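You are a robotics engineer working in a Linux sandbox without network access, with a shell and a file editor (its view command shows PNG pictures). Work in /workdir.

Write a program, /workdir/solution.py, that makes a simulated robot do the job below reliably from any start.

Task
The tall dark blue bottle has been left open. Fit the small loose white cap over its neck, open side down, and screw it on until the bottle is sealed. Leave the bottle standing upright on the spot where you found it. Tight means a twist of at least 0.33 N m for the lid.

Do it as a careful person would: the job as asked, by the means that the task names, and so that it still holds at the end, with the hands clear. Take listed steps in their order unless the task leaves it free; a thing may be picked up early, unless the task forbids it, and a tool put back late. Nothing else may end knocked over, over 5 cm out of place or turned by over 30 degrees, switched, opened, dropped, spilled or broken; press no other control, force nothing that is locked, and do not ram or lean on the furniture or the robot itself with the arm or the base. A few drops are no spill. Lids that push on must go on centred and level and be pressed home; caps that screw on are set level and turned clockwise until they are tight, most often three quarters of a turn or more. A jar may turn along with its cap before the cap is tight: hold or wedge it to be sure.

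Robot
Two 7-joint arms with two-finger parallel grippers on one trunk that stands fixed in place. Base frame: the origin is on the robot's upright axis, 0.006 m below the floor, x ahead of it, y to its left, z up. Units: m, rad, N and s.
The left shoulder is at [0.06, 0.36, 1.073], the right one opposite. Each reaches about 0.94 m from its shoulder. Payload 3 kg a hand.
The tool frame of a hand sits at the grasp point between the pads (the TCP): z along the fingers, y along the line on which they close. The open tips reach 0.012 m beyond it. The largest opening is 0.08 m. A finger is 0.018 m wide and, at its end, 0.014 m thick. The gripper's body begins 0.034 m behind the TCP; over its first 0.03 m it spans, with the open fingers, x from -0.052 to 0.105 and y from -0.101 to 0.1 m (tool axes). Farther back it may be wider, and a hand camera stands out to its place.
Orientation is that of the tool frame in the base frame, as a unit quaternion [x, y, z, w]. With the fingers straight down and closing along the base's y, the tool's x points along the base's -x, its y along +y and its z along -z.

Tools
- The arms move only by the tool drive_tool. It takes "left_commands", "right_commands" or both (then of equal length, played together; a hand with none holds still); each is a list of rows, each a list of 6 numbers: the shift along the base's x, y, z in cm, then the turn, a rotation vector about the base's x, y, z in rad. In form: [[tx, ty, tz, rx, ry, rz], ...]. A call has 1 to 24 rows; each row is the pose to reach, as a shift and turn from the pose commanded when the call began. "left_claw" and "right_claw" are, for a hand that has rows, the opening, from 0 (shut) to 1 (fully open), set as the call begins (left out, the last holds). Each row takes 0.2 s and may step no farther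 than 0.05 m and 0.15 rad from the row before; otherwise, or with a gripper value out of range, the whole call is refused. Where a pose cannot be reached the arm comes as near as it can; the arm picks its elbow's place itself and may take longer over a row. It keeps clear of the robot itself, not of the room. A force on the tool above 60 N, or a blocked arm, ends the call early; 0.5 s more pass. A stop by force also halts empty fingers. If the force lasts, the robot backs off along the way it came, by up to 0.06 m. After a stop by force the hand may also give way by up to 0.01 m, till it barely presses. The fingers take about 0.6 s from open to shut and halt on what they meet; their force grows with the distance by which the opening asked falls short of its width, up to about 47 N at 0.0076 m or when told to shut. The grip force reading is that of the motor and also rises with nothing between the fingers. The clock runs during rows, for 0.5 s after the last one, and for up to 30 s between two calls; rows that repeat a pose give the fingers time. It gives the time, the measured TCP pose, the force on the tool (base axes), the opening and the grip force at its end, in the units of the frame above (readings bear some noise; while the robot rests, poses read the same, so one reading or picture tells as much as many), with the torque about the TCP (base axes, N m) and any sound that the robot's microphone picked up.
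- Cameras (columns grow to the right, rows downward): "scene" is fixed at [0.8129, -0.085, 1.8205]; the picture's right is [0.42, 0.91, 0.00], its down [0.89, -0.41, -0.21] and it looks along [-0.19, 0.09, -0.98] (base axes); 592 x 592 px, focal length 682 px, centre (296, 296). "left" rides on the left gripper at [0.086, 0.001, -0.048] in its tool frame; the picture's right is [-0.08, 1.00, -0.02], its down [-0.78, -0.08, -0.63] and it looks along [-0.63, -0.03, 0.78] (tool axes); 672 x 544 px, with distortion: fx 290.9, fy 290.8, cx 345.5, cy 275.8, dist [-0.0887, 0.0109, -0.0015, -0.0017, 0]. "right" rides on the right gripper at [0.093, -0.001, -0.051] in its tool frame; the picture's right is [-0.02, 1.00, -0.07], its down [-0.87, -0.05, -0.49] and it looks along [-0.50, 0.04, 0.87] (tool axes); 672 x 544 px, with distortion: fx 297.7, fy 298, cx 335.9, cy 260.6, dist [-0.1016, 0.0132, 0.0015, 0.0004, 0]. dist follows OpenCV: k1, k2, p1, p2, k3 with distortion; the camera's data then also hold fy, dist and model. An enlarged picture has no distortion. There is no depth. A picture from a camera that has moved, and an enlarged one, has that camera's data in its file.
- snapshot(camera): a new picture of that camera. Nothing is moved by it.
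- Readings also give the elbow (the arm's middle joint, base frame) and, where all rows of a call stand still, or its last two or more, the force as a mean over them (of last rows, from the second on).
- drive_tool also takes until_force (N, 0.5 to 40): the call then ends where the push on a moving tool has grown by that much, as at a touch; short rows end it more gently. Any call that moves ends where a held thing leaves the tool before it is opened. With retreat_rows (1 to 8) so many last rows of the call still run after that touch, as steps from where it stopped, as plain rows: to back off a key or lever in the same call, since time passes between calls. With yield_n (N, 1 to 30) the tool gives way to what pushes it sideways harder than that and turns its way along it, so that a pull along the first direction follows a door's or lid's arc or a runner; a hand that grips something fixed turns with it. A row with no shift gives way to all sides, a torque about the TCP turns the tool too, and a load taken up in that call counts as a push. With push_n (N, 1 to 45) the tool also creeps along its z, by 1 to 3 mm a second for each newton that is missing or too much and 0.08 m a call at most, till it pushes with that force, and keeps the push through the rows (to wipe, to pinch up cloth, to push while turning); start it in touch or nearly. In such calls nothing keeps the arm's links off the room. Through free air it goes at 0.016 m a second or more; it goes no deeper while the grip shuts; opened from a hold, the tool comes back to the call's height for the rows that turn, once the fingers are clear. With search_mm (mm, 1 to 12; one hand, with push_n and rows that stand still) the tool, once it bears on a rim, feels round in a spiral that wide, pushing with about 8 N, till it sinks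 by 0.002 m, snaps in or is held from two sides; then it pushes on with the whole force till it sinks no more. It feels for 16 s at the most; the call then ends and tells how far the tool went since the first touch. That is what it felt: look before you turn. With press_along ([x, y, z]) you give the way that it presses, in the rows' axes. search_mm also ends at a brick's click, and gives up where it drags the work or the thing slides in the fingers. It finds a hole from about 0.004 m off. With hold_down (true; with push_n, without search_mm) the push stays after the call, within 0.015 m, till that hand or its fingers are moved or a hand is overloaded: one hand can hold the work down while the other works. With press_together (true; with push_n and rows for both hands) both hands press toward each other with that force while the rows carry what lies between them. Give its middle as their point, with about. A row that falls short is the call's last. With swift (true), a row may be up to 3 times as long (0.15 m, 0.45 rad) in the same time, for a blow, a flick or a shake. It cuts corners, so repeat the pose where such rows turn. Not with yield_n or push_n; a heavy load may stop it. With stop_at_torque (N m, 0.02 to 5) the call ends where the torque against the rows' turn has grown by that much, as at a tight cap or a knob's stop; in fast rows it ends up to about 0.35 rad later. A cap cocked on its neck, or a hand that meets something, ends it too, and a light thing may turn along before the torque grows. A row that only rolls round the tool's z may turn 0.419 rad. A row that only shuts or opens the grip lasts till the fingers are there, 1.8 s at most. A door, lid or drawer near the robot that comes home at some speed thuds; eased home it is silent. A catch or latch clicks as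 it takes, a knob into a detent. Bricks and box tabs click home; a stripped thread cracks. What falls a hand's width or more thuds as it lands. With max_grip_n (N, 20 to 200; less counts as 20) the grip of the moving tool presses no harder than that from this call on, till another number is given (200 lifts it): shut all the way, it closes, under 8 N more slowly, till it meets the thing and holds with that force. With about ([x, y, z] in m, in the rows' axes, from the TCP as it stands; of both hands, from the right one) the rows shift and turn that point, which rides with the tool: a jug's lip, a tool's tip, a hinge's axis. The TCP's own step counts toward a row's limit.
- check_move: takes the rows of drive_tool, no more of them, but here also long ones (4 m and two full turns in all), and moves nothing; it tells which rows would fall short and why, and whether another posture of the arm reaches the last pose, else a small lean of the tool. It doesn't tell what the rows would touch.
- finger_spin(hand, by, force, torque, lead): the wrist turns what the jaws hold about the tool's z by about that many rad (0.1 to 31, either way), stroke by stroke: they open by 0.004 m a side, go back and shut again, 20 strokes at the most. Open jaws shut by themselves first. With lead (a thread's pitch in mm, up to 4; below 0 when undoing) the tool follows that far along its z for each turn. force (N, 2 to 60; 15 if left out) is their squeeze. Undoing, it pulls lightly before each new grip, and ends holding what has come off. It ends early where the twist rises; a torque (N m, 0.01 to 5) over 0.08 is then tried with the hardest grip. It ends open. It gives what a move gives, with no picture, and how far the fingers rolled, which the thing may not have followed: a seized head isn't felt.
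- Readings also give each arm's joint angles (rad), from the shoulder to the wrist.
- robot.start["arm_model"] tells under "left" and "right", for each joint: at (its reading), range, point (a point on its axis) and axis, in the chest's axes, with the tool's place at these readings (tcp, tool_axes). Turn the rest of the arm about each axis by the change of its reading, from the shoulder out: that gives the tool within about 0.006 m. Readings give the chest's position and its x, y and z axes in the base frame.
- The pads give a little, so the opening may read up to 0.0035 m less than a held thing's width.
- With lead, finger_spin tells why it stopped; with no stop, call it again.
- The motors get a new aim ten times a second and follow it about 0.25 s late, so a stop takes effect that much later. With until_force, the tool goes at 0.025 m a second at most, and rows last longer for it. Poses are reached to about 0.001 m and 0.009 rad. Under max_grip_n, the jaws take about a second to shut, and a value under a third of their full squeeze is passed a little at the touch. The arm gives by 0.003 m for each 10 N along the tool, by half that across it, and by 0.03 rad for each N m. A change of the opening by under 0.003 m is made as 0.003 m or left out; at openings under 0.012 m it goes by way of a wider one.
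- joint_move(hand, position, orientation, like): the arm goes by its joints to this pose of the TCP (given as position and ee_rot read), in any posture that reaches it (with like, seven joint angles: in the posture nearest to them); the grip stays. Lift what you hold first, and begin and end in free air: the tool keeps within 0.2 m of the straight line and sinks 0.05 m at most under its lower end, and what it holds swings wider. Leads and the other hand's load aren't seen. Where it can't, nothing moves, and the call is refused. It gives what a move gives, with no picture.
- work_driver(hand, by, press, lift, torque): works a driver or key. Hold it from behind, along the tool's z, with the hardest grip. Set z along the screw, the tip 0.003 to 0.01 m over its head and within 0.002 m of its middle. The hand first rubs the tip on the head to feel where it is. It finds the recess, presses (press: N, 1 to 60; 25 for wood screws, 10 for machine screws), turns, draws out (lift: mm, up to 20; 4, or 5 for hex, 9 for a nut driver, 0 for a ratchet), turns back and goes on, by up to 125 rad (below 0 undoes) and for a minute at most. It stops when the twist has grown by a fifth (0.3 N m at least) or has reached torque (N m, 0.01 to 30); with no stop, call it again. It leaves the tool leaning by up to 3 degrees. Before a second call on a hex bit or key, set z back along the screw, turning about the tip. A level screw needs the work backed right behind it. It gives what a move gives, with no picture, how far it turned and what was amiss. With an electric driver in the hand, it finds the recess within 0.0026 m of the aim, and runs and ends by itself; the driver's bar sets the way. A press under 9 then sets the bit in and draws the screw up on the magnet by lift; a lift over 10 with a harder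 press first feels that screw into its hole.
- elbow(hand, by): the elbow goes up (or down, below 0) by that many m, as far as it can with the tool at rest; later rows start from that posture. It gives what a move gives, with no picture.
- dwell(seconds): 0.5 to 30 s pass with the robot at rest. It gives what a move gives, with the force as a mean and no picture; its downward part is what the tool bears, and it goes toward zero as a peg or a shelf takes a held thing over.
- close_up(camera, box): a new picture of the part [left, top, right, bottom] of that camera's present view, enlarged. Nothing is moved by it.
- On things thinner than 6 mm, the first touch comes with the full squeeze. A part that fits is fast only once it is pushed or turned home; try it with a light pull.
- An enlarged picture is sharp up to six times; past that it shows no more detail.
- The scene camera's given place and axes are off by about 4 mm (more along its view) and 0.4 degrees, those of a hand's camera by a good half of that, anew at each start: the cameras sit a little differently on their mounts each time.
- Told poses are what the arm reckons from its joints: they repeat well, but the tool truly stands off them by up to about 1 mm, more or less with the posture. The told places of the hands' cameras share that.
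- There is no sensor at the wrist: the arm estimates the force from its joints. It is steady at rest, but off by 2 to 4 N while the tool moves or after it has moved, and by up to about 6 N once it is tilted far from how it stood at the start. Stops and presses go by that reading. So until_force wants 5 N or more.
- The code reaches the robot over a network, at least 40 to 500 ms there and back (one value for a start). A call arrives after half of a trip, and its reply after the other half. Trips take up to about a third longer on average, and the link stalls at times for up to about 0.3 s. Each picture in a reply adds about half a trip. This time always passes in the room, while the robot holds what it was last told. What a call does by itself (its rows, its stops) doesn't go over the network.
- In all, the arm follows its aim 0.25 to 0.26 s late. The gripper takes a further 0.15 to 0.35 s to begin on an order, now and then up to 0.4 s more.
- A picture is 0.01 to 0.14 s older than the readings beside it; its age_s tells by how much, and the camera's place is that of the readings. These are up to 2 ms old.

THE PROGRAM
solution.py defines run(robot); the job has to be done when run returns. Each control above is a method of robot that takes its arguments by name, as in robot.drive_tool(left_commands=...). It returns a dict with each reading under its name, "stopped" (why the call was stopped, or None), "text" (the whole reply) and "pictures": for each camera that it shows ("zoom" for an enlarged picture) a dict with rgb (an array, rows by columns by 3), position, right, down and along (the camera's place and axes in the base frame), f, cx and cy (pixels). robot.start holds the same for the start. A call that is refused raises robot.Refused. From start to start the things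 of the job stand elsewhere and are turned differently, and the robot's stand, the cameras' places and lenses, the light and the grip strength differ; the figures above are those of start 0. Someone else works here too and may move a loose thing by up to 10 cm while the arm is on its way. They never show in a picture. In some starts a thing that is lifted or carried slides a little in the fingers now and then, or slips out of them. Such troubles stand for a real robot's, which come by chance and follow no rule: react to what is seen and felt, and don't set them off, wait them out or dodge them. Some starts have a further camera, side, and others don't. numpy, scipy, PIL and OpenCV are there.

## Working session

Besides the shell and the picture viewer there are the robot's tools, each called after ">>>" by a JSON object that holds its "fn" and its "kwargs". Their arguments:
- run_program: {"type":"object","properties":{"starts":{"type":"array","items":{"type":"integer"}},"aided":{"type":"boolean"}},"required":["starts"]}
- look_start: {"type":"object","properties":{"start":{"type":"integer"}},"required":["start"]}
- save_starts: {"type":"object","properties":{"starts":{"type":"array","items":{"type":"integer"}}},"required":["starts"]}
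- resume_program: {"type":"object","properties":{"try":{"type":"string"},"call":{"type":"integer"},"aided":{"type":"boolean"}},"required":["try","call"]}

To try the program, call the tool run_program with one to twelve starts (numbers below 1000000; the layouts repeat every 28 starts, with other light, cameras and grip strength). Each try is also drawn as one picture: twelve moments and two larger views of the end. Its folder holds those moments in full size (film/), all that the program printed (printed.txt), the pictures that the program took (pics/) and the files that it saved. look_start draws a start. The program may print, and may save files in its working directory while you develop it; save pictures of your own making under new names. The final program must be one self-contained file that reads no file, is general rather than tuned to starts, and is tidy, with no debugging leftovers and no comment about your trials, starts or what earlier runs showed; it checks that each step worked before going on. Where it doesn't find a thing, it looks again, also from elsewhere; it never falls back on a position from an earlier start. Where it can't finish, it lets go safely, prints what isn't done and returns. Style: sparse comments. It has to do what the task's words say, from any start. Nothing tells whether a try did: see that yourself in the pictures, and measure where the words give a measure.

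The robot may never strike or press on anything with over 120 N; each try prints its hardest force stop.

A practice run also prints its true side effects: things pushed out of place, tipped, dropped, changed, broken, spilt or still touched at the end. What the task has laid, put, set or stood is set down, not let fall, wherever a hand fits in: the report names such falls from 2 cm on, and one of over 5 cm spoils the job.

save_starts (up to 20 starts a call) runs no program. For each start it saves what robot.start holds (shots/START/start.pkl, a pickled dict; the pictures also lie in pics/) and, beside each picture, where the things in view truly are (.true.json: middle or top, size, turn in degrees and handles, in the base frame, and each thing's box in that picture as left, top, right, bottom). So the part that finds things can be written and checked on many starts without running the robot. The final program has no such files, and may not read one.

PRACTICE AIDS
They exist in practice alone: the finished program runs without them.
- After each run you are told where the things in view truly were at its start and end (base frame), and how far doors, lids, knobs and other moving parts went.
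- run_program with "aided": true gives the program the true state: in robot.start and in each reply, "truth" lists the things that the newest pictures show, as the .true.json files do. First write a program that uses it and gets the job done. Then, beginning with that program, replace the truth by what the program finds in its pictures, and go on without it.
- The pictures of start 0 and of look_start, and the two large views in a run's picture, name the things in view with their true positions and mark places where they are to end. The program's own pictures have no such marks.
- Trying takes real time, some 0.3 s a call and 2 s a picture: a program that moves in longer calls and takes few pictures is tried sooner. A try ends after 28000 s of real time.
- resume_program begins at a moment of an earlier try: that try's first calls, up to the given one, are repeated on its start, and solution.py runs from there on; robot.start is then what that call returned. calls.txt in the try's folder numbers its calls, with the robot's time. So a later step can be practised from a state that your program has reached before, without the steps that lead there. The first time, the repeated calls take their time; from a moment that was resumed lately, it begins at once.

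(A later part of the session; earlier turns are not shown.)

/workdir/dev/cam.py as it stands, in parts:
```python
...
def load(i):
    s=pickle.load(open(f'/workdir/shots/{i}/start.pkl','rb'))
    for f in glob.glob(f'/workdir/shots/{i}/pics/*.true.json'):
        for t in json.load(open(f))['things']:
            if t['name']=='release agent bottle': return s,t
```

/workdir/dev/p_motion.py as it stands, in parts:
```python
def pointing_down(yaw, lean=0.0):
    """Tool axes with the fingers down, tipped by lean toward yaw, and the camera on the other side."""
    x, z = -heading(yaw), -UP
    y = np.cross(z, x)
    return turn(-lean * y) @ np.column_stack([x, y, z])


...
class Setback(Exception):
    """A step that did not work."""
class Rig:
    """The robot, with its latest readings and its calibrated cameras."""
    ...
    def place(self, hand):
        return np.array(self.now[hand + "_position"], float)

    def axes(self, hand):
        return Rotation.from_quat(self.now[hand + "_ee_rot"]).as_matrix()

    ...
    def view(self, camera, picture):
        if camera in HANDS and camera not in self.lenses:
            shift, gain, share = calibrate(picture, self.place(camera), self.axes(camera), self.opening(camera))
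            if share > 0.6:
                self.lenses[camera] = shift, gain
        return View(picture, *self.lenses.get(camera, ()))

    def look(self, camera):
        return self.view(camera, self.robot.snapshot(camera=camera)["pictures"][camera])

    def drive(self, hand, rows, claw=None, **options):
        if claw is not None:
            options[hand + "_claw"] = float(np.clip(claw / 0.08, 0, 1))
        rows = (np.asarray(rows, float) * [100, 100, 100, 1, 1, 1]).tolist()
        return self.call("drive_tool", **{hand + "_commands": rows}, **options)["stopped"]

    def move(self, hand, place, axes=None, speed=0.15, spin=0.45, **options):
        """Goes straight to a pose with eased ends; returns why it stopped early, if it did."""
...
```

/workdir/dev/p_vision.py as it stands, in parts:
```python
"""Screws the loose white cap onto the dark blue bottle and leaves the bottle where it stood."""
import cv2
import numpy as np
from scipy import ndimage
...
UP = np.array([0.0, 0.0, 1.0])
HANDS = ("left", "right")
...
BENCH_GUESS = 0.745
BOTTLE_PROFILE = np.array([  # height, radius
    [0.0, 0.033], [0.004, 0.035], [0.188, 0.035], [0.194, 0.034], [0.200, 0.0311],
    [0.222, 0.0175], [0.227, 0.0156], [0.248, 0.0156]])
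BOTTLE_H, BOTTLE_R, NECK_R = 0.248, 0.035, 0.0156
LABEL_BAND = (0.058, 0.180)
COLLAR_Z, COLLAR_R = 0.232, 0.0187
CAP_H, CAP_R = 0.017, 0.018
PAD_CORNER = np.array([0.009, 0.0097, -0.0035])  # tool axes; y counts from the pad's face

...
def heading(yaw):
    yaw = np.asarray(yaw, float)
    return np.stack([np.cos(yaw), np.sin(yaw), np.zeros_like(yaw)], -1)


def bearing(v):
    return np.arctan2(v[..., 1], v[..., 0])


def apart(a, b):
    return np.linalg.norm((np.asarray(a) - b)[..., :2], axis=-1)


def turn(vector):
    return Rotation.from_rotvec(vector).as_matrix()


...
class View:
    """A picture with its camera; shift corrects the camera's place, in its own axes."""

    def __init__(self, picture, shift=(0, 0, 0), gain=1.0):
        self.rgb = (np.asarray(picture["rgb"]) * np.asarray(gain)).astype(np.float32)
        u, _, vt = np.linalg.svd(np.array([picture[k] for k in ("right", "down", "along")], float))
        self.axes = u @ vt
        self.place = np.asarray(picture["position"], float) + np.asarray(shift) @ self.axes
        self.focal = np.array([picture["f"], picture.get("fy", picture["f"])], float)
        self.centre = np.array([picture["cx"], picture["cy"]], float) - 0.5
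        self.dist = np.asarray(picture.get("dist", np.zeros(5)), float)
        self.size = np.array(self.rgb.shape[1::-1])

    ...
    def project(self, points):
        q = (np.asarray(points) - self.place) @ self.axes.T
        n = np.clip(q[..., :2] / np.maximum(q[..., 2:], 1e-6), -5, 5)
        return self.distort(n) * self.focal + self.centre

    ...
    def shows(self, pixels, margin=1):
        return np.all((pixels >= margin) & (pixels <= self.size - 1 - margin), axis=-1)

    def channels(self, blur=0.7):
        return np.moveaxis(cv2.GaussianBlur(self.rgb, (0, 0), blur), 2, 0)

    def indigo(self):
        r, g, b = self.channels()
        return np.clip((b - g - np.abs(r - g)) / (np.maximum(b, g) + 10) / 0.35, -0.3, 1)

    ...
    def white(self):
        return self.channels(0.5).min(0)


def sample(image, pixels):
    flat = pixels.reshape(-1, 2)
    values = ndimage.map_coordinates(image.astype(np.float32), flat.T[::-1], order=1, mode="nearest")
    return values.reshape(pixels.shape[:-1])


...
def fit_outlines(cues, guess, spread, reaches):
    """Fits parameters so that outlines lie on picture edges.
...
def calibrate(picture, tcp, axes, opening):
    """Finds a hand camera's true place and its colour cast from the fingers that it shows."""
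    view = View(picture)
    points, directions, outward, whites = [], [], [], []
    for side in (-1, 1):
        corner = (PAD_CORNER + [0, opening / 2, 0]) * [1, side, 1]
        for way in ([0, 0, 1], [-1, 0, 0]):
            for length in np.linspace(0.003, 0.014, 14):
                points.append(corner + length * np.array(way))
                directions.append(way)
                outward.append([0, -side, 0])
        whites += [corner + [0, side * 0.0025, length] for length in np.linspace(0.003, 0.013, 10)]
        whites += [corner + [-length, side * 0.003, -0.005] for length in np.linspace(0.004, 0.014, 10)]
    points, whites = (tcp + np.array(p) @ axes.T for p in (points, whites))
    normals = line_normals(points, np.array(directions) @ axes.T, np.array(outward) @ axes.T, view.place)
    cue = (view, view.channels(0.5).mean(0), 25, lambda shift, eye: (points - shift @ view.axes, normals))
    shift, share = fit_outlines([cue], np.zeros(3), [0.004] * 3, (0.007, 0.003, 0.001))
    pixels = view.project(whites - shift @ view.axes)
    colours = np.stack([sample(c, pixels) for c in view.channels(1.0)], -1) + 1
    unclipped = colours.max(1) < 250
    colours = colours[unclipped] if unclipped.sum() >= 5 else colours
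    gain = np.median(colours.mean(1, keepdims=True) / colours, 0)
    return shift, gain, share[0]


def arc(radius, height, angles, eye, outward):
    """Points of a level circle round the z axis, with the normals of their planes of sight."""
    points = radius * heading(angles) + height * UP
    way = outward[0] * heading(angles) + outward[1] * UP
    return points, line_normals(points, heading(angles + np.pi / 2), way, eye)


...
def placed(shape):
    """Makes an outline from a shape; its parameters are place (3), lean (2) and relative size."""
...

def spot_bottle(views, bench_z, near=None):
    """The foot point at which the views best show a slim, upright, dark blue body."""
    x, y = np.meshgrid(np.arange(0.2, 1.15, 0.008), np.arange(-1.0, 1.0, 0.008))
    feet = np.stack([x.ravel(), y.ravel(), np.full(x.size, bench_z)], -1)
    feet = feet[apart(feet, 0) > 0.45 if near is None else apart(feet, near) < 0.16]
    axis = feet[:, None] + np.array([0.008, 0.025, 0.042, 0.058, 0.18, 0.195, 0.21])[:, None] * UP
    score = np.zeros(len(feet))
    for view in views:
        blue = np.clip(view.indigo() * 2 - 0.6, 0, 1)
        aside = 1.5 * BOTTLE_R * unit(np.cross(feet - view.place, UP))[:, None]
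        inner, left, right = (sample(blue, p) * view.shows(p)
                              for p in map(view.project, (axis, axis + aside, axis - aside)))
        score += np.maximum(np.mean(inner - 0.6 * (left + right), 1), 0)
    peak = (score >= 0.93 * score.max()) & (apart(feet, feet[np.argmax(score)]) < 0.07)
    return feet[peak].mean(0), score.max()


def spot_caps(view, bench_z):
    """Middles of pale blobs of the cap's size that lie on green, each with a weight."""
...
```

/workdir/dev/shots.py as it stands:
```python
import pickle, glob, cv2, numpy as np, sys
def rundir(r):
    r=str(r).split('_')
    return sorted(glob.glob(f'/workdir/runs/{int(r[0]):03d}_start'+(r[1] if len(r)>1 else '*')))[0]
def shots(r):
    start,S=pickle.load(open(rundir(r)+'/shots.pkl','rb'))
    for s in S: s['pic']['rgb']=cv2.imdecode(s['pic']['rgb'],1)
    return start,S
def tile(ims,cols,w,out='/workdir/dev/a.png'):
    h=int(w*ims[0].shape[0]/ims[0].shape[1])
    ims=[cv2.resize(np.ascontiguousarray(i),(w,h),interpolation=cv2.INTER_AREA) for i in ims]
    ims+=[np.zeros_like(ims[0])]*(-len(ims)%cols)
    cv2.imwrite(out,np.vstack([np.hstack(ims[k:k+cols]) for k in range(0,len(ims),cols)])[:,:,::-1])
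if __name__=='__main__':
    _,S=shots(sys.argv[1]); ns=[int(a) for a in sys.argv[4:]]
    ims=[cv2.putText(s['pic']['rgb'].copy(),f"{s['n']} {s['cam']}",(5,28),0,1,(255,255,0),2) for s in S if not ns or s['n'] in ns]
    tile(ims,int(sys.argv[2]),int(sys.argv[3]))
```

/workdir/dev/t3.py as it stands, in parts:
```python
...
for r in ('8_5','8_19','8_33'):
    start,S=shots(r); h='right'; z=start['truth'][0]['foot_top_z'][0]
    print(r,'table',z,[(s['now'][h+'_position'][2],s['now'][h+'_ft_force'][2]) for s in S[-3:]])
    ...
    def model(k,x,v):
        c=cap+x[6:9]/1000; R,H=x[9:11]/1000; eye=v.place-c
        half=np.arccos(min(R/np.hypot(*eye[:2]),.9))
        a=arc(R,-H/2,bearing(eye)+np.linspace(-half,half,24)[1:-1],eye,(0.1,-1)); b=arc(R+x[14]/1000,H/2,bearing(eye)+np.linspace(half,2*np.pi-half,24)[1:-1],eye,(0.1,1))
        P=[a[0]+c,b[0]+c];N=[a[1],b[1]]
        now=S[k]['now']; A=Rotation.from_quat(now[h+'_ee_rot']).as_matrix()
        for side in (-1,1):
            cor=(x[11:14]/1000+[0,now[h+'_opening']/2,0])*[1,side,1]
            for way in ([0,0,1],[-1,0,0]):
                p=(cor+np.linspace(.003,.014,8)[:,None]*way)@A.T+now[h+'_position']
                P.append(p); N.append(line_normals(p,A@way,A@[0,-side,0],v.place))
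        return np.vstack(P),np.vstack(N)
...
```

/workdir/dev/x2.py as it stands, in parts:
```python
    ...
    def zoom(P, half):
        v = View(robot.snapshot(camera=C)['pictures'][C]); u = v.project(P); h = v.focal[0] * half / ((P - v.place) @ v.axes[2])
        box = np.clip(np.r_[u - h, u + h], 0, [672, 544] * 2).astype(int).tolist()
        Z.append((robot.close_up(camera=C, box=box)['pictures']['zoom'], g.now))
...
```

```bash
cd /workdir/dev; python3 - <<'E'
s=open('p_vision.py').read()
s=s.replace("[0.009, 0.0097, -0.0035]","[0.010, 0.0091, -0.0047]").replace("CAP_H, CAP_R = 0.017, 0.018","CAP_H, CAP_R = 0.0155, 0.019")
s=s.replace("[0.0, 0.033], [0.004, 0.035], [0.188, 0.035], [0.194, 0.034], [0.200, 0.0311],","[0.0, 0.033], [0.004, 0.0347], [0.186, 0.0347], [0.194, 0.0336], [0.200, 0.0311],")
s=s.replace('''    """A picture with its camera; shift corrects the camera's place, in its own axes."""

    def __init__(self, picture, shift=(0, 0, 0), gain=1.0):''','''    """A picture with its camera; mount corrects the camera's place and turn, in its own axes."""

    def __init__(self, picture, mount=np.zeros(6), gain=1.0):''')
s=s.replace('''        self.axes = u @ vt
        self.place = np.asarray(picture["position"], float) + np.asarray(shift) @ self.axes
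''','''        self.place = np.asarray(picture["position"], float) + mount[:3] @ u @ vt
        self.axes = turn(mount[3:]) @ u @ vt
''')
s=s.replace('''    cue = (view, view.channels(0.5).mean(0), 25, lambda shift, eye: (points - shift @ view.axes, normals))
    shift, share = fit_outlines([cue], np.zeros(3), [0.004] * 3, (0.007, 0.003, 0.001))
    pixels = view.project(whites - shift @ view.axes)
''','''
    def as_told(p, mount):
        return view.place + ((p - view.place) @ view.axes.T - mount[:3]) @ turn(mount[3:]).T @ view.axes

    cue = (view, view.channels(0.5).mean(0), 25, lambda mount, eye: (as_told(points, mount), normals))
    mount, share = fit_outlines([cue], np.zeros(6), [0.004] * 3 + [0.003] * 3, (0.007, 0.003, 0.001))
    pixels = view.project(as_told(whites, mount))
''').replace("return shift, gain, share[0]","return mount, gain, share[0]")
open('p_vision.py','w').write(s)
s=open('p_motion.py').read()
s=s.replace("shift, gain","mount, gain")
open('p_motion.py','w').write(s)
E
cat > t4.py <<'E'
from shots import *
from p_vision import *
np.set_printoptions(precision=2, suppress=True, linewidth=160)
start,S=shots(5); h='right'
cal={h:calibrate(start['pictures'][h],np.array(start[h+'_position']),Rotation.from_quat(start[h+'_ee_rot']).as_matrix(),0.08) for h in HANDS}
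print({h:c[0]*1000 for h,c in cal.items()})
D={s['n']:s for s in S}
_,S6=shots(6)
for s in [D[n] for n in (24,26,28,30,32,34,37)]+S6:
    v=View(s['pic'],*cal[h][:2]); p=np.array(s['now'][h+'_position']); A=Rotation.from_quat(s['now'][h+'_ee_rot']).as_matrix()
    c=p-0.005*UP if p[2]>0.9 else np.array([0.6915,-0.08,0.757])
    x,sh=fit_outlines([(v,v.white(),20,placed(cap_shape))],np.r_[c,0,0,1],[.004,.004,.004,.1 if p[2]>.9 else 1e-3,.1 if p[2]>.9 else 1e-3,1e-4],(0.005,0.002,0.001))
    print(s['n'],x[:3]*1000,'tool',(x[:3]-p)@A*1000,np.degrees(x[3:5]),sh)
Z=pickle.load(open(rundir(6)+'/zoom.pkl','rb'))
V=[View(z[0],cal[h][0]) for z in Z[:3]]
def mk(kind):
    def o(x,eye):
        c=x[:3]; e=eye-c; fan=bearing(e)+np.linspace(-1,1,30)*{0:1.6,1:1.2,2:1.2,3:1.5}[kind]
        p,n={0:lambda:arc(x[3],x[4],fan,e,(1,0)),1:lambda:arc(x[5],x[6],fan,e,(-1,0)),2:lambda:arc(x[7],0,fan,e,(-1,0)),3:lambda:arc(x[5],0,fan+np.pi,e,(1,0))}[kind]()
        return p+c,n
    return o
cues=[(v,v.white(),20,mk(k)) for v in V for k in (0,1)]+[(v,v.channels()[2],10,mk(2)) for v in V[:2]]+[(V[0],V[0].indigo(),.3,mk(3))]
x,sh=fit_outlines(cues,[0.659,0.105,0.997,0.0187,-0.018,0.0156,-0.016,0.0145],[.004]*8,(0.003,0.002,0.001,0.0005,0.0005))
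print(x*1000,sh)
for n in (5,7,9,11,13,38):
    s=D[n]; v=View(s['pic'],*cal['left'][:2]); t=np.r_[s['truth'][0]['centre'][:2],0.749]
    A=Rotation.from_quat(s['now']['left_ee_rot']).as_matrix()
    x,sh=fit_outlines([(v,v.indigo(),0.4,placed(bottle_shape))],np.r_[t,0,0,1],[.01,.01,.003,1e-4,1e-4,1e-4],(0.008,0.004,0.002))
    print(n,(x[:3]-t)@A*1000,(x[:3]-s['now']['left_position'])@A*1000,sh)
E
python3 t4.py
```

```text
{'left': array([-1.94,  3.17, -0.47,  0.17,  2.34,  3.23]), 'right': array([ 0.35,  0.86, -0.62, -0.24, -0.9 , -0.95])}
24 [691.27 -80.65 756.8 ] tool [ 0.39  1.03 97.21] [-0.  0.] [0.86]
26 [691.39 -80.03 756.13] tool [ 0.54  0.4  39.27] [-0.  0.] [0.94]
28 [691.59 -79.78 756.36] tool [-0.15  0.2   4.84] [ 0.01 -0.  ] [0.96]
30 [691.83 -79.82 756.35] tool [-0.1   0.01  5.05] [ 0.01 -0.01] [0.84]
32 [ 690.95  -79.61 1038.95] tool [-0.29  0.1   5.85] [ 0.42 -0.36] [0.8]
34 [ 660.85  101.69 1038.6 ] tool [-0.09 -0.09  5.9 ] [ 0.5  -0.63] [0.9]
37 [ 660.    100.97 1016.25] tool [-0.04  0.42  5.75] [ 0.24 -0.75] [0.84]
2 [ 660.03  100.88 1045.74] tool [ 0.1  -0.05  5.66] [ 0.19 -0.21] [0.84]
5 [ 659.11  103.73 1012.14] tool [ 0.37 -0.03  5.96] [ 0.32 -0.5 ] [0.9]
9 [ 659.42  104.07 1003.67] tool [ 0.04 -0.13  6.23] [ 0.44 -0.17] [0.88]
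18 [657.93 107.51 994.93] tool [0.83 0.56 4.07] [-5.32 -3.32] [0.68]
21 [656.42 106.26 992.9 ] tool [2.07 0.93 5.09] [-1.6 -6. ] [0.72]
24 [657.18 106.4  992.4 ] tool [1.26 0.77 5.59] [-2.32 -6.36] [0.72]
27 [657.7  107.63 993.19] tool [0.8  0.85 5.31] [-3.34 -4.55] [0.74]
[658.03 104.43 995.79  19.21 -17.24  16.12 -15.47  14.83] [1.   1.   0.9  1.   0.23 0.1  0.97 0.8  1.  ]
5 [-0.83  2.27  2.94] [-247.61    1.21  129.74] [0.88]
7 [-1.27  2.26  3.5 ] [-98.16   2.47  91.33] [0.59]
9 [0.7 1.8 1.6] [-98.85  -0.85  58.14] [0.6]
11 [ 2.84  0.88 -0.23] [-96.56  -0.25  -0.23] [0.11]
13 [ 2.68  0.94 -0.27] [-96.82  -0.24  -0.32] [0.13]
38 [ 2.33  1.28 -0.28] [-97.48   0.4    0.14] [0.11]
```

```bash
cd /workdir/dev; cat > x5.py <<'E'


def run(robot):
    g = Rig(robot); C = 'right'
    g.lenses[C] = np.array([0.35, 0.86, -0.62, -0.24, -0.9, -0.95]) / 1000, 1.0
    A = g.axes(C)
    def inhand():
        v = g.look(C); p = g.place(C)
        x, sh = fit_outlines([(v, v.white(), 20, placed(cap_shape))], np.r_[p - 0.005 * UP, 0, 0, 1], [.004, .004, .004, .1, .1, 1e-4], (0.005, 0.002, 0.001))
        print('inhand', ((x[:3] - p) @ g.axes(C) * 1000).round(1), np.degrees(x[3:5]).round(1), sh)
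    for off in ([0, 0], [0.0008, 0], [-0.0008, 0], [0, 0.0008], [0, -0.0008], [-0.0015, 0], [0, 0.002], [0.003, 0]):
        N = np.r_[np.array([0.658, 0.1044]) + off, 0]
        print('off', off)
        g.move(C, N + 1.015 * UP, A, speed=0.02)
        g.move(C, N + 1.013 * UP, A, speed=0.02)
        inhand()
        g.move(C, N + 0.997 * UP, speed=0.006, until_force=6)
        if g.place(C)[2] > 1.005:
            g.drive(C, np.zeros((3, 6)), push_n=8, search_mm=4)
E
sed -i 's/ q={np.round(r\[h+._joint angles.\],2).tolist()}"/" + (f" q={np.round(r[h+'"'"'_joint angles'"'"'],1).tolist()}")/' p_debug.py; cat p_vision.py p_motion.py x5.py p_debug.py > ../solution.py; python3 -m py_compile ../solution.py
```

```text
(no output)
```

>>> {"fn": "resume_program", "kwargs": {"try": "runs/005_start4", "call": 36}}

```text
start 4: the program ran to its end; ended at 167 s after 37 calls; force stops 0; side effects: thinner bottle was pushed out of place; thinner bottle is still touched; thinner bottle/cap is still touched; picture: runs/009_start4/film.png
truly, at the start (base frame, m): release agent bottle middle [0.801, 0.058, 0.873], turned 47.0 degrees
truly, at the end (base frame, m): release agent bottle middle [0.658, 0.107, 0.873], turned 31.0 degrees
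ht hand): the force on the tool changed by as much as was asked; the commanded pose now lies on the row's line, as far along as the tool got"]
  #27 t=129.0 drive_tool {'push_n': 8, 'search_mm': 4} R [0.6596, 0.1068, 1.0003] F[-2.6, 0.2, 2.8] T[0.13, -0.29, -0.03] o=0.0366 g=20.6 q=[0.5,0.8,0.3,1.1,-0.2,1.3,0.1] ['the right tool went since the first touch: [0.003, 0.0025, -0.0093]', 'stopped in row 3 (right hand): it sank and bears again, or is held from two sides; the commanded pose is now the measured one']
off [0, 0.002]
  #28 t=130.8 drive_tool  R [0.6586, 0.1067, 1.0156] F[-1.7, 0.2, -1.0] T[0.25, -0.06, -0.17] o=0.0366 g=20.8 q=[0.5,0.8,0.3,1.1,-0.2,1.3,0.1] 
  #29 t=132.0 drive_tool  R [0.6575, 0.1064, 1.0124] F[-0.7, 0.4, 1.5] T[0.03, 0.1, 0.11] o=0.0366 g=20.5 q=[0.5,0.8,0.3,1.1,-0.2,1.3,0.1] 
  #30 snap right 
inhand [ 0.  -0.2  5.8] [ 0.4 -0.3] [0.92]
  #31 t=134.3 drive_tool {'until_force': 6} R [0.6582, 0.1061, 1.0101] F[-0.8, 1.9, 2.5] T[-0.2, 0.04, 0.06] o=0.0366 g=21.8 q=[0.5,0.8,0.3,1.1,-0.2,1.3,0.1] ["stopped in row 7 (right hand): the force on the tool changed by as much as was asked; the commanded pose now lies on the row's line, as far along as the tool got"]
  #32 t=144.1 drive_tool {'push_n': 8, 'search_mm': 4} R [0.6601, 0.109, 1.0007] F[-0.5, -2.4, -0.1] T[0.33, 0.21, 0.12] o=0.0366 g=20.8 q=[0.5,0.8,0.3,1.1,-0.2,1.3,0.1] ['the right tool went since the first touch: [0.0023, 0.0029, -0.0092]', 'stopped in row 3 (right hand): it sank and bears again, or is held from two sides; the commanded pose is now the measured one']
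off [0.003, 0]
  #33 t=145.9 drive_tool  R [0.6615, 0.1046, 1.0146] F[0.4, 0.1, -1.1] T[0.04, 0.07, -0.28] o=0.0366 g=21.2 q=[0.5,0.8,0.3,1.1,-0.2,1.3,0.1] 
  #34 t=147.1 drive_tool  R [0.6605, 0.1039, 1.0139] F[1.3, 0.4, -1.1] T[0.01, 0.25, -0.17] o=0.0366 g=20.9 q=[0.5,0.8,0.3,1.1,-0.2,1.3,0.1] 
  #35 snap right 
inhand [0.2 0.  6. ] [0.2 0.1] [0.9]
  #36 t=149.6 drive_tool {'until_force': 6} R [0.6608, 0.1042, 1.0101] F[0.5, 0.0, 0.4] T[0.08, 0.21, 0.02] o=0.0366 g=21.6 q=[0.5,0.8,0.3,1.1,-0.2,1.3,0.1] ["stopped in row 8 (right hand): the force on the tool changed by as much as was asked; the commanded pose now lies on the row's line, as far along as the tool got"]
  #37 t=166.8 drive_tool {'push_n': 8, 'search_mm': 4} R [0.66, 0.1044, 1.0101] F[0.7, -0.5, 6.2] T[0.24, -0.02, -0.22] o=0.0366 g=20.8 q=[0.5,0.8,0.3,1.1,-0.2,1.3,0.1] ['the right tool went since the first touch: [-0.0009, -0.0001, -0.0001]']
cpu 1.8
```

```bash
cd /workdir; grep -e until -e search -e off runs/009_start4/printed.txt | sed -e 's/T\[[^]]*\] o.*q=\[[^]]*\]//' -e 's/the right tool went since the first touch//' -e 's/stopped in row.*hand)//' -e 's/; the commanded.*//' -e 's/drive_tool//'| cut -c1-190
```

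```text
off [0, 0]
  #4 t=62.8  {'until_force': 6} R [0.658, 0.1046, 1.0006] F[0.0, -1.1, 2.6]  [": the force on the tool changed by as much as was asked
off [0.0008, 0]
  #8 t=69.9  {'until_force': 6} R [0.6583, 0.1051, 1.0006] F[-0.8, 0.1, 2.1]  [": the force on the tool changed by as much as was asked
off [-0.0008, 0]
  #12 t=75.4  {'until_force': 6} R [0.6577, 0.1048, 1.0097] F[0.0, 0.1, 2.5]  [": the force on the tool changed by as much as was asked
  #13 t=93.2  {'push_n': 8, 'search_mm': 4} R [0.6579, 0.1053, 1.0002] F[0.2, -1.1, 8.8]  [': [0.0005, 0.0007, -0.0002]']
off [0, 0.0008]
  #17 t=100.1  {'until_force': 6} R [0.658, 0.1055, 1.0003] F[-1.6, -0.7, 2.0]  [": the force on the tool changed by as much as was asked
off [0, -0.0008]
  #21 t=106.0  {'until_force': 6} R [0.6584, 0.1041, 1.0098] F[-0.5, 1.1, 0.2]  [": the force on the tool changed by as much as was asked
  #22 t=112.8  {'push_n': 8, 'search_mm': 4} R [0.6591, 0.1055, 1.0003] F[-0.5, 0.4, 1.2]  [': [0.0011, 0.0015, -0.0094]', ': it sank and bears again, or is held from two sides
off [-0.0015, 0]
  #26 t=118.1  {'until_force': 6} R [0.6572, 0.1042, 1.0098] F[0.0, -0.3, 1.9]  [": the force on the tool changed by as much as was asked
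  #27 t=129.0  {'push_n': 8, 'search_mm': 4} R [0.6596, 0.1068, 1.0003] F[-2.6, 0.2, 2.8]  [': [0.003, 0.0025, -0.0093]', ': it sank and bears again, or is held from two sides
off [0, 0.002]
  #31 t=134.3  {'until_force': 6} R [0.6582, 0.1061, 1.0101] F[-0.8, 1.9, 2.5]  [": the force on the tool changed by as much as was asked
  #32 t=144.1  {'push_n': 8, 'search_mm': 4} R [0.6601, 0.109, 1.0007] F[-0.5, -2.4, -0.1]  [': [0.0023, 0.0029, -0.0092]', ': it sank and bears again, or is held from two sides
off [0.003, 0]
  #36 t=149.6  {'until_force': 6} R [0.6608, 0.1042, 1.0101] F[0.5, 0.0, 0.4]  [": the force on the tool changed by as much as was asked
  #37 t=166.8  {'push_n': 8, 'search_mm': 4} R [0.66, 0.1044, 1.0101] F[0.7, -0.5, 6.2]  [': [-0.0009, -0.0001, -0.0001]']
```

```bash
cd /workdir/dev; python3 - <<'E'
s=open('p_vision.py').read()
s=s.replace("[0.222, 0.0175], [0.227, 0.0156], [0.248, 0.0156]])","[0.222, 0.0178], [0.227, 0.016], [0.248, 0.016]])")
s=s.replace("BOTTLE_H, BOTTLE_R, NECK_R = 0.248, 0.035, 0.0156","BOTTLE_H, BOTTLE_R, NECK_R = 0.248, 0.035, 0.016")
s=s.replace("COLLAR_Z, COLLAR_R = 0.232, 0.0187","COLLAR_R, COLLAR_TOP, COLLAR_FOOT = 0.0192, -0.0155, -0.0172  # heights count from the mouth")
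s=s.replace('''def spot_bottle(''','''def collar_shape(eye):
    """The near edges of the white collar, round the middle of the bottle's mouth."""
    fan = np.linspace(-1, 1, 30)
    return [arc(COLLAR_R, COLLAR_FOOT, bearing(eye) + 1.55 * fan, eye, (1, 0)),
            arc(NECK_R, COLLAR_TOP, bearing(eye) + 1.3 * fan, eye, (-1, 0))]


def spot_bottle(''')
s+='''

def fit_bottle(views, foot, z_spread, lean_spread=1e-4):
    cues = [(view, view.indigo(), 0.4, placed(bottle_shape)) for view in views]
    spread = [0.015, 0.015, z_spread, lean_spread, lean_spread, 0.002]
    return fit_outlines(cues, np.r_[foot, 0, 0, 1], spread, (0.022, 0.012, 0.005, 0.003))


def fit_white(views, shape, guess, spread, reaches):
    cues = [(view, np.sqrt(view.white() + 20), 1.2, placed(shape)) for view in views]
    return fit_outlines(cues, guess, spread, reaches)


class Bench:
    """Where the green bench top has been seen, on a grid over the base's x and y."""

    CORNER, CELL, CELLS = np.array([-0.2, -1.3]), 0.01, (170, 260)

    def __init__(self):
        self.seen = np.zeros(self.CELLS, np.uint8)
        self.points = self.CORNER + self.CELL * np.moveaxis(np.indices(self.CELLS), 0, 2)
        self.depth = np.zeros(self.CELLS)

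    def add(self, views, z):
        for view in views:
            pixels = view.project(np.dstack([self.points, np.full(self.CELLS, z)]))
            green = (sample(view.green(), pixels) > 0.5) & view.shows(pixels)
            self.seen |= ndimage.binary_opening(green, np.ones((4, 4)))
        disc = cv2.getStructuringElement(cv2.MORPH_ELLIPSE, (15, 15))
        top = ndimage.binary_fill_holes(cv2.morphologyEx(self.seen, cv2.MORPH_CLOSE, disc))
        self.depth = (ndimage.distance_transform_edt(top) - 0.5) * self.CELL

    def margin(self, points):
        return sample(self.depth.T, (np.asarray(points)[..., :2] - self.CORNER) / self.CELL)

    def spots(self, z, margin):
        xy = self.points[(self.depth >= margin) & (apart(self.points, 0) < 1.1)]
        return np.column_stack([xy, np.full(len(xy), z)])
'''
open('p_vision.py','w').write(s)
E
cat > t5.py <<'E'
from cam import load, Rot
from p_vision import *
from shots import tile
import pickle
ims=[];out={};E=[]
for i in list(range(39))+[41]:
    s,t=load(i); V={}
    for c,p in s['pictures'].items():
        if c in HANDS:
            m,gain,share=calibrate(p,np.array(s[c+'_position']),Rot.from_quat(s[c+'_ee_rot']).as_matrix(),s[c+'_opening']); V[c]=View(p,m,gain)
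            if share<0.8: print('share',i,c,share)
        else: V[c]=View(p)
    b=np.r_[t['centre'][:2],t['foot_top_z'][0]]
    foot,sc=spot_bottle(V.values(),BENCH_GUESS)
    x,sh=fit_bottle(V.values(),foot,0.012)
    E.append(np.r_[foot[:2]-b[:2],x[:3]-b]*1000)
    B=Bench(); B.add([V[h] for h in HANDS],x[2])
    cap=max(spot_caps(V['right'],x[2]),key=lambda c:c[1])[0]
    out[i]=(x[:3],cap,B)
    im=np.dstack([B.seen*0,(B.depth>0)*120+B.seen*100,(B.depth>0.07)*150]).astype('u1')
    for p,c in ((b,(255,0,0)),(cap,(255,255,255)),(np.array([.06,.36]),(255,255,0)),(np.array([.06,-.36]),(255,255,0))): cv2.circle(im,tuple(((p[:2]-B.CORNER)*100).astype(int)[::-1].tolist()),3,c,-1)
    ims.append(cv2.putText(im,str(i),(2,16),0,.6,(255,255,0)))
E=np.array(E); print(E.mean(0).round(1),E.std(0).round(1),np.abs(E).max(0).round(1))
pickle.dump(out,open('layouts.pkl','wb'))
tile(ims,8,170)
E
python3 t5.py
```

```text
[-11.9   3.8  -0.5   0.3   1.1] [12.  10.7  5.2  2.5  3.7] [28.  23.  22.2  8.7 13.4]
```

View /workdir/dev/a.png

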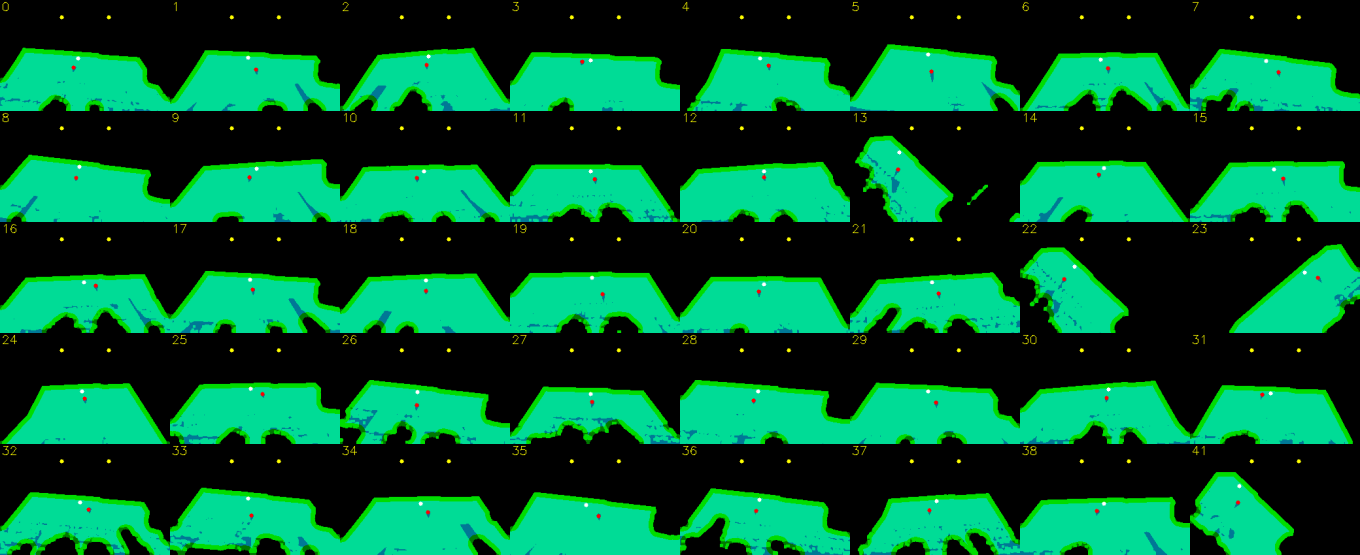

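```bash
cd /workdir/dev; cat > p_plan.py <<'E'


SIDE = {"left": 1, "right": -1}
OTHER = {"left": "right", "right": "left"}
SHOULDER = {hand: np.array([0.06, 0.36 * side, 1.073]) for hand, side in SIDE.items()}
ARM_SPAN, WRIST_BACK, WRIST_ASIDE = 0.719, 0.207, 0.088
HOLD_HEIGHT, HOLD_DEPTH = 0.10, 0.0045  # TCP above the bench; bottle's axis ahead of the TCP
CAP_DEPTH = 0.007  # cap's middle ahead of the TCP
CLEAR_HEIGHT = 0.32  # a TCP this far above the bench passes over the bottle

# Discs that cover the bottle and the arm that holds it: ahead, aside, radius.
HOLDER_DISCS = np.array([
    [0, 0, 0.036], [-0.015, 0.045, 0.025], [-0.015, -0.045, 0.025], [-0.067, 0.07, 0.042],
    [-0.067, -0.07, 0.042], [-0.13, 0, 0.08], [-0.22, 0, 0.11], [-0.33, 0, 0.12]])


def spare_reach(hand, place, fingers):
    """How much the arm could still stretch with the TCP at place and the fingers pointing that way."""
    v = place - WRIST_BACK * fingers - SHOULDER[hand]
    along = np.sum(v * fingers, -1)
    across = np.sqrt(np.maximum(np.sum(v * v, -1) - along ** 2, 0))
    return ARM_SPAN - np.hypot(along, across - WRIST_ASIDE)


def hold_yaw(hand, foot):
    return bearing(foot - SHOULDER[hand]) - 0.3 * SIDE[hand]


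def spare_for_bottle(hand, foot):
    spare = spare_reach(hand, foot + HOLD_HEIGHT * UP, heading(hold_yaw(hand, foot)))
    return np.minimum(spare, apart(foot, SHOULDER[hand]) - 0.52)


def spare_from_above(hand, place):
    return np.minimum(spare_reach(hand, place, -UP), apart(place, SHOULDER[hand]) - 0.30)


def off_route(point, start, end):
    way, offset = (end - start)[..., :2], (point - start)[..., :2]
    part = np.clip(np.sum(way * offset, -1) / (np.sum(way * way, -1) + 1e-12), 0, 1)
    return apart(offset, part[..., None] * way)


def obstacles(foot, holder=None):
    if holder is None:
        return [(foot, HOLDER_DISCS[0, 2])]
    yaw = hold_yaw(holder, foot)
    return [(foot + a * heading(yaw) + b * heading(yaw + np.pi / 2), r) for a, b, r in HOLDER_DISCS]


def room_for_hand(hand, cap, yaw, discs):
    """The least gap between the discs and a hand that points down at the cap."""
    back = heading(bearing(SHOULDER[hand] - cap))
    gaps = []
    for middle, radius in discs:
        x, y = (np.sum((cap - middle) * heading(yaw + a), -1) for a in (0, np.pi / 2))
        body = np.hypot(np.maximum(np.abs(x) - 0.052, 0), np.maximum(np.abs(y) - 0.102, 0))
        camera = np.hypot(x - 0.09, y) - 0.032
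        wrist = [apart(cap + d * back, middle) - r for d, r in ((0, 0.075), (0.1, 0.125), (0.2, 0.12))]
        gaps += [gap - radius for gap in (body, camera, *wrist)]
    return np.min(np.broadcast_arrays(*gaps), axis=0)


def choose_pick(hand, cap, discs, may_lean):
    """Yaw and lean for taking the cap off the bench, or None."""
    ahead = bearing(cap - SHOULDER[hand])
    options = [(ahead + SIDE[hand] * a, 0.0) for a in np.arange(-1.6, 1.61, 0.2)]
    if may_lean:
        options += [(ahead, 0.18), (ahead, 0.35), (ahead - SIDE[hand] * np.pi, -0.6)]
    scored = []
    for yaw, lean in options:
        room = room_for_hand(hand, cap, yaw, discs)
        if room > 0.008 and spare_reach(hand, cap, pointing_down(yaw, lean)[:, 2]) > 0.012:
            scored.append((min(room, 0.06) - 0.01 * abs(yaw - ahead) - abs(lean), yaw, lean))
    return max(scored)[1:] if scored else None


def bottle_mover(foot, preferred):
    """The hand that can take the bottle at this place."""
    if spare_for_bottle(preferred, foot) > 0.016:
        return preferred
    return max(HANDS, key=lambda hand: spare_for_bottle(hand, foot))


def plan_work(bench, foot, cap):
    """Chooses the capping hand and a spot for the bottle that both arms reach.

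    Also tells whether the cap (None if it is on the bottle) lies well for that.
    """
    spots = np.vstack([foot, bench.spots(foot[2], 0.065)])
    travel = apart(spots, foot)
    plans = []
    for capper in HANDS:
        holder = OTHER[capper]
        mover = bottle_mover(foot, holder)
        above = spare_from_above(capper, spots + (BOTTLE_H + 0.05) * UP)
        beside = np.minimum(spare_for_bottle(holder, spots), spare_for_bottle(mover, spots))
        cost = (0.6 * travel + 0.06 * (travel > 0) + 0.15 * (mover != holder) - 2 * np.minimum(above, 0.035)
                - 2 * np.minimum(beside, 0.045) - np.minimum(bench.margin(spots), 0.14))
        ready = np.ones(len(spots), bool)
        if cap is not None:
            ahead = bearing(cap - SHOULDER[capper])
            discs = obstacles(spots, holder)
            room = np.max([room_for_hand(capper, cap, ahead + a, discs) for a in np.arange(-1.6, 1.61, 0.4)], 0)
            passing = off_route(cap, foot, spots) > min(0.075, apart(cap, foot) - 0.001)
            spare = spare_reach(capper, cap, -UP)
            ready = (room > 0.025) & passing & (spare > 0.02)
            cost += 0.12 * ~ready + 5 * max(0.02 - spare, 0)
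        cost[(above < 0.014) | (beside < 0.022)] = np.inf
        best = np.argmin(cost)
        plans.append((cost[best], capper, spots[best], ready[best]))
    cost, *plan = min(plans, key=lambda p: p[0])
    if not np.isfinite(cost):
        raise Setback("no spot on the bench is in reach of both arms")
    return plan


def spot_for_cap(bench, hand, cap, yaw, foot, work_spot):
    """A near place, out of the bottle's way, from which the hand can take the cap with ease."""
    spots = bench.spots(cap[2], 0.07)
    room = room_for_hand(hand, spots, bearing(spots - SHOULDER[hand]), obstacles(work_spot, OTHER[hand]))
    good = (room > 0.045) & (off_route(spots, foot, work_spot) > 0.1) & (spare_from_above(hand, spots) > 0.05)
    for part in np.linspace(0.1, 1, 10):
        good &= room_for_hand(hand, cap + part * (spots - cap), yaw, obstacles(foot)) > 0.008 + 0.02 * part
    cost = apart(spots, cap) - np.minimum(bench.margin(spots), 0.14)
    return spots[good][np.argmin(cost[good])] if good.any() else None


def spot_away_from_cap(bench, mover, foot, capper, cap, work_spot):
    """A near place for the bottle that leaves the capping hand room at the cap."""
    spots = bench.spots(foot[2], 0.08)
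    good = (room_for_hand(capper, cap, bearing(cap - SHOULDER[capper]), obstacles(spots)) > 0.04)
    good &= (spare_for_bottle(mover, spots) > 0.035) & (apart(spots, foot) > 0.02)
    good &= off_route(cap, foot, spots) > min(0.075, apart(cap, foot) - 0.001)
    if not good.any():
        raise Setback("there is no room to take the cap")
    cost = apart(spots, foot) + apart(spots, work_spot)
    return spots[good][np.argmin(cost[good])]
E
cat > t6.py <<'E'
import pickle,time
exec(open('p_vision.py').read()+open('p_motion.py').read()+open('p_plan.py').read())
np.set_printoptions(precision=3,suppress=True)
for i,(foot,cap,B) in pickle.load(open('layouts.pkl','rb')).items():
    if i>27: break
    o=[]
    for k in range(5):
        C,W,ready=plan_work(B,foot,cap); M=bottle_mover(foot,OTHER[C])
        if ready: o.append(f'cap by {C[0]} mover {M[0]} W{W[:2]} travel {apart(W,foot):.2f} edge {B.margin(W):.2f} pick {np.array(choose_pick(C,cap,obstacles(W,OTHER[C]),False))}'); break
        pk=choose_pick(C,cap,obstacles(foot),True)
        to=spot_for_cap(B,C,cap,pk[0],foot,W) if pk else None
        if to is None: foot=spot_away_from_cap(B,M,foot,C,cap,W); o.append(f'bottle aside {foot[:2]}')
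        else: o.append(f'shift cap {apart(cap,to):.2f} lean {pk[1]}'); cap=to
    print(i,'; '.join(o))
E
python3 t6.py
```

```text
0 shift cap 0.34 lean 0.0; cap by l mover r W[0.73 0.03] travel 0.23 edge 0.14 pick [-0.181  0.   ]
1 cap by r mover l W[0.68 0.06] travel 0.19 edge 0.09 pick [1.181 0.   ]
2 shift cap 0.19 lean 0.0; cap by l mover r W[0.74 0.05] travel 0.07 edge 0.17 pick [-0.18  0.  ]
3 bottle aside [0.86 0.  ]; shift cap 0.23 lean 0.0; cap by r mover l W[ 0.76 -0.09] travel 0.13 edge 0.14 pick [0.1 0. ]
4 bottle aside [0.79 0.08]; bottle aside [0.78 0.1 ]; bottle aside [0.8 0.1]; bottle aside [0.77 0.12]; bottle aside [0.77 0.14]
5 shift cap 0.34 lean 0.0; cap by l mover r W[0.73 0.03] travel 0.18 edge 0.18 pick [-0.206  0.   ]
6 shift cap 0.35 lean 0.0; cap by l mover r W[0.76 0.09] travel 0.10 edge 0.17 pick [-0.106  0.   ]
7 cap by r mover l W[0.71 0.03] travel 0.19 edge 0.06 pick [0.32 0.  ]
8 shift cap 0.27 lean 0.0; cap by l mover r W[ 0.71 -0.01] travel 0.17 edge 0.14 pick [-0.259  0.   ]
9 shift cap 0.33 lean 0.0; cap by r mover l W[ 0.76 -0.1 ] travel 0.05 edge 0.17 pick [-0.104  0.   ]
10 shift cap 0.31 lean 0.0; cap by l mover r W[0.76 0.09] travel 0.22 edge 0.14 pick [-0.098  0.   ]
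11 shift cap 0.21 lean 0.0; cap by r mover l W[ 0.75 -0.07] travel 0.11 edge 0.14 pick [0.128 0.   ]
12 bottle aside [0.87 0.04]; shift cap 0.26 lean 0.0; cap by r mover l W[ 0.75 -0.07] travel 0.16 edge 0.14 pick [0.124 0.   ]
13 cap by r mover r W[ 0.61 -0.34] travel 0.24 edge 0.09 pick [-0.462  0.   ]
14 bottle aside [ 0.84 -0.03]; shift cap 0.25 lean 0.0; cap by r mover l W[ 0.75 -0.07] travel 0.10 edge 0.19 pick [0.15 0.  ]
15 shift cap 0.17 lean 0.0; cap by r mover l W[0.71 0.01] travel 0.17 edge 0.14 pick [0.266 0.   ]
16 bottle aside [0.71 0.23]; bottle aside [0.69 0.23]; bottle aside [0.69 0.25]; bottle aside [0.69 0.23]; bottle aside [0.69 0.25]
17 shift cap 0.19 lean 0.0; cap by r mover l W[ 0.75 -0.07] travel 0.09 edge 0.17 pick [0.15 0.  ]
18 shift cap 0.24 lean 0.0; cap by l mover r W[0.75 0.07] travel 0.12 edge 0.16 pick [-0.15  0.  ]
19 cap by r mover l W[0.64 0.11] travel 0.26 edge 0.09 pick [1.288 0.   ]
20 shift cap 0.31 lean 0.18; cap by l mover r W[0.76 0.09] travel 0.21 edge 0.14 pick [-0.097  0.   ]
21 shift cap 0.21 lean 0.0; cap by r mover l W[ 0.74 -0.05] travel 0.19 edge 0.12 pick [0.152 0.   ]
22 cap by r mover r W[ 0.62 -0.31] travel 0.32 edge 0.10 pick [-0.446  0.   ]
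23 cap by l mover l W[0.65 0.28] travel 0.38 edge 0.07 pick [0.177 0.   ]
24 shift cap 0.18 lean 0.0; cap by r mover l W[ 0.73 -0.03] travel 0.08 edge 0.16 pick [0.206 0.   ]
25 bottle aside [0.75 0.13]; bottle aside [0.73 0.13]; bottle aside [0.73 0.15]; bottle aside [0.71 0.15]; bottle aside [0.71 0.17]
26 shift cap 0.21 lean 0.0; cap by r mover r W[ 0.77 -0.13] travel 0.13 edge 0.17 pick [0.061 0.   ]
27 shift cap 0.26 lean 0.0; cap by r mover l W[ 0.77 -0.12] travel 0.11 edge 0.14 pick [0.056 0.   ]
```

```bash
cd /workdir/dev; python3 - <<'E'
s=open('p_plan.py').read()
s=s[:s.index('def plan_work')]+'''def passes_cap(cap, foot, spots):
    return off_route(cap, foot, spots) > min(0.075, apart(cap, foot) - 0.001)


def cheapest(spots, cost, allowed):
    cost = np.where(allowed, cost, np.inf)
    return spots[np.argmin(cost)], cost.min()


def plans_for(capper, bench, foot, cap):
    """Ways to a work spot that both arms reach: directly, with the cap put aside, or with the bottle first."""
    holder = OTHER[capper]
    mover = bottle_mover(foot, holder)
    spots = np.vstack([foot, bench.spots(foot[2], 0.07)])
    travel = apart(spots, foot)
    inland = np.minimum(bench.margin(spots), 0.14)
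    above = spare_from_above(capper, spots + (BOTTLE_H + 0.05) * UP)
    beside = np.minimum(spare_for_bottle(holder, spots), spare_for_bottle(mover, spots))
    reached = (above > 0.014) & (beside > 0.022)
    cost = (0.6 * travel + 0.06 * (travel > 0) + 0.15 * (mover != holder) - inland
            - 2 * np.minimum(above, 0.035) - 2 * np.minimum(beside, 0.045))
    work_spot, base = cheapest(spots, cost, reached)
    if cap is None:
        yield Plan(base, capper, mover, work_spot)
        return

    ahead = bearing(cap - SHOULDER[capper])
    room = np.max([room_for_hand(capper, cap, ahead + a, obstacles(spots, holder))
                   for a in np.arange(-1.6, 1.61, 0.4)], 0)
    if spare_reach(capper, cap, -UP) > 0.02:
        spot, direct = cheapest(spots, cost, reached & (room > 0.025) & passes_cap(cap, foot, spots))
        yield Plan(direct, capper, mover, spot)

    places = spots + (cap[2] - foot[2]) * UP
    room = room_for_hand(capper, places, bearing(places - SHOULDER[capper]), obstacles(work_spot, holder))
    handy = (room > 0.045) & (off_route(places, foot, work_spot) > 0.1) & (spare_from_above(capper, places) > 0.05)
    effort = base + 0.2 + 0.4 * apart(places, cap) - inland
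    parts = np.linspace(0, 1, 11)
    pick = choose_pick(capper, cap, obstacles(foot), True)
    if pick:
        room = np.min([room_for_hand(capper, cap + p * (places - cap), pick[0], obstacles(foot)) - 0.02 * p
                       for p in parts], 0)
        place, total = cheapest(places, effort + 0.3 * abs(pick[1]), handy & (room > 0.014))
        yield Plan(total, capper, mover, work_spot, place)
    pick = choose_pick(capper, cap, [], True)
    if pick:
        place, total = cheapest(places, effort + 0.3 * abs(pick[1]), handy)
        room = np.min([room_for_hand(capper, cap + p * (place - cap), pick[0], obstacles(spots)) for p in parts], 0)
        allowed = (room > 0.045) & (spare_for_bottle(mover, spots) > 0.035) & passes_cap(cap, foot, spots)
        spot, total = cheapest(spots, total + 0.25 + 0.6 * (travel + apart(spots, work_spot)) - inland, allowed)
        yield Plan(total, capper, mover, work_spot, place, spot)


def plan_work(bench, foot, cap):
    plan = min((p for hand in HANDS for p in plans_for(hand, bench, foot, cap)), key=lambda p: p.cost)
    if not np.isfinite(plan.cost):
        raise Setback("the arms cannot reach the bottle and the cap")
    return plan
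'''
s=s.replace("    gaps = []\n","    gaps = [1.0]\n")
s=s.replace('''

def spare_reach''','''
Plan = namedtuple("Plan", "cost capper mover work_spot cap_spot side_spot", defaults=(None, None))


def spare_reach''',1)
open('p_plan.py','w').write(s)
s=open('p_vision.py').read()
s=s.replace('import cv2\n','from collections import namedtuple\n\nimport cv2\n',1)
open('p_vision.py','w').write(s)
E
cat > t6.py <<'E'
import pickle,time,collections
exec(open('p_vision.py').read()+open('p_motion.py').read()+open('p_plan.py').read())
np.set_printoptions(precision=2,suppress=True)
rng=np.random.default_rng(0); cnt=collections.Counter()
def sim(foot,cap,B):
    o=[]
    for k in range(6):
        p=plan_work(B,foot,cap); W=p.work_spot; C=p.capper
        if p.side_spot is not None: foot=p.side_spot+np.r_[rng.normal(0,.002,2),0]; o.append(f'bottle aside {foot[:2]}')
        elif p.cap_spot is not None: o.append(f'shift cap {apart(cap,p.cap_spot):.2f}'); cap=p.cap_spot+np.r_[rng.normal(0,.002,2),0]
        else: o.append(f'cap by {C[0]} mover {p.mover[0]} W{W[:2]} travel {apart(W,foot):.2f} edge {B.margin(W):.2f}'); break
    return o
for i,(foot,cap,B) in pickle.load(open('layouts.pkl','rb')).items():
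    if i>27: break
    print(i,'; '.join(sim(foot,cap,B)))
    for k in range(10):
        c=cap+heading(rng.uniform(0,7))*rng.uniform(0,.25)
        if apart(c,foot)<0.056 or B.margin(c)<0.02: continue
        try: cnt[''.join(x[0] for x in sim(foot,c,B))]+=1
        except Setback: cnt['fail %.2f'%min(apart(c,SHOULDER[h]) for h in HANDS)]+=1
print(cnt)
E
time python3 t6.py
```

```text
0 shift cap 0.35; cap by l mover r W[0.73 0.03] travel 0.23 edge 0.14Traceback (most recent call last):
  File "/workdir/dev/t6.py", line 19, in <module>
    try: cnt[''.join(x[0] for x in sim(foot,c,B))]+=1
                                   ~~~^^^^^^^^^^
  File "/workdir/dev/t6.py", line 8, in sim
    p=plan_work(B,foot,cap); W=p.work_spot; C=p.capper
  File "<string>", line 537, in plan_work
ValueError: min() iterable argument is empty

real	0m3.664s
user	0m3.638s
sys	0m0.121s
```

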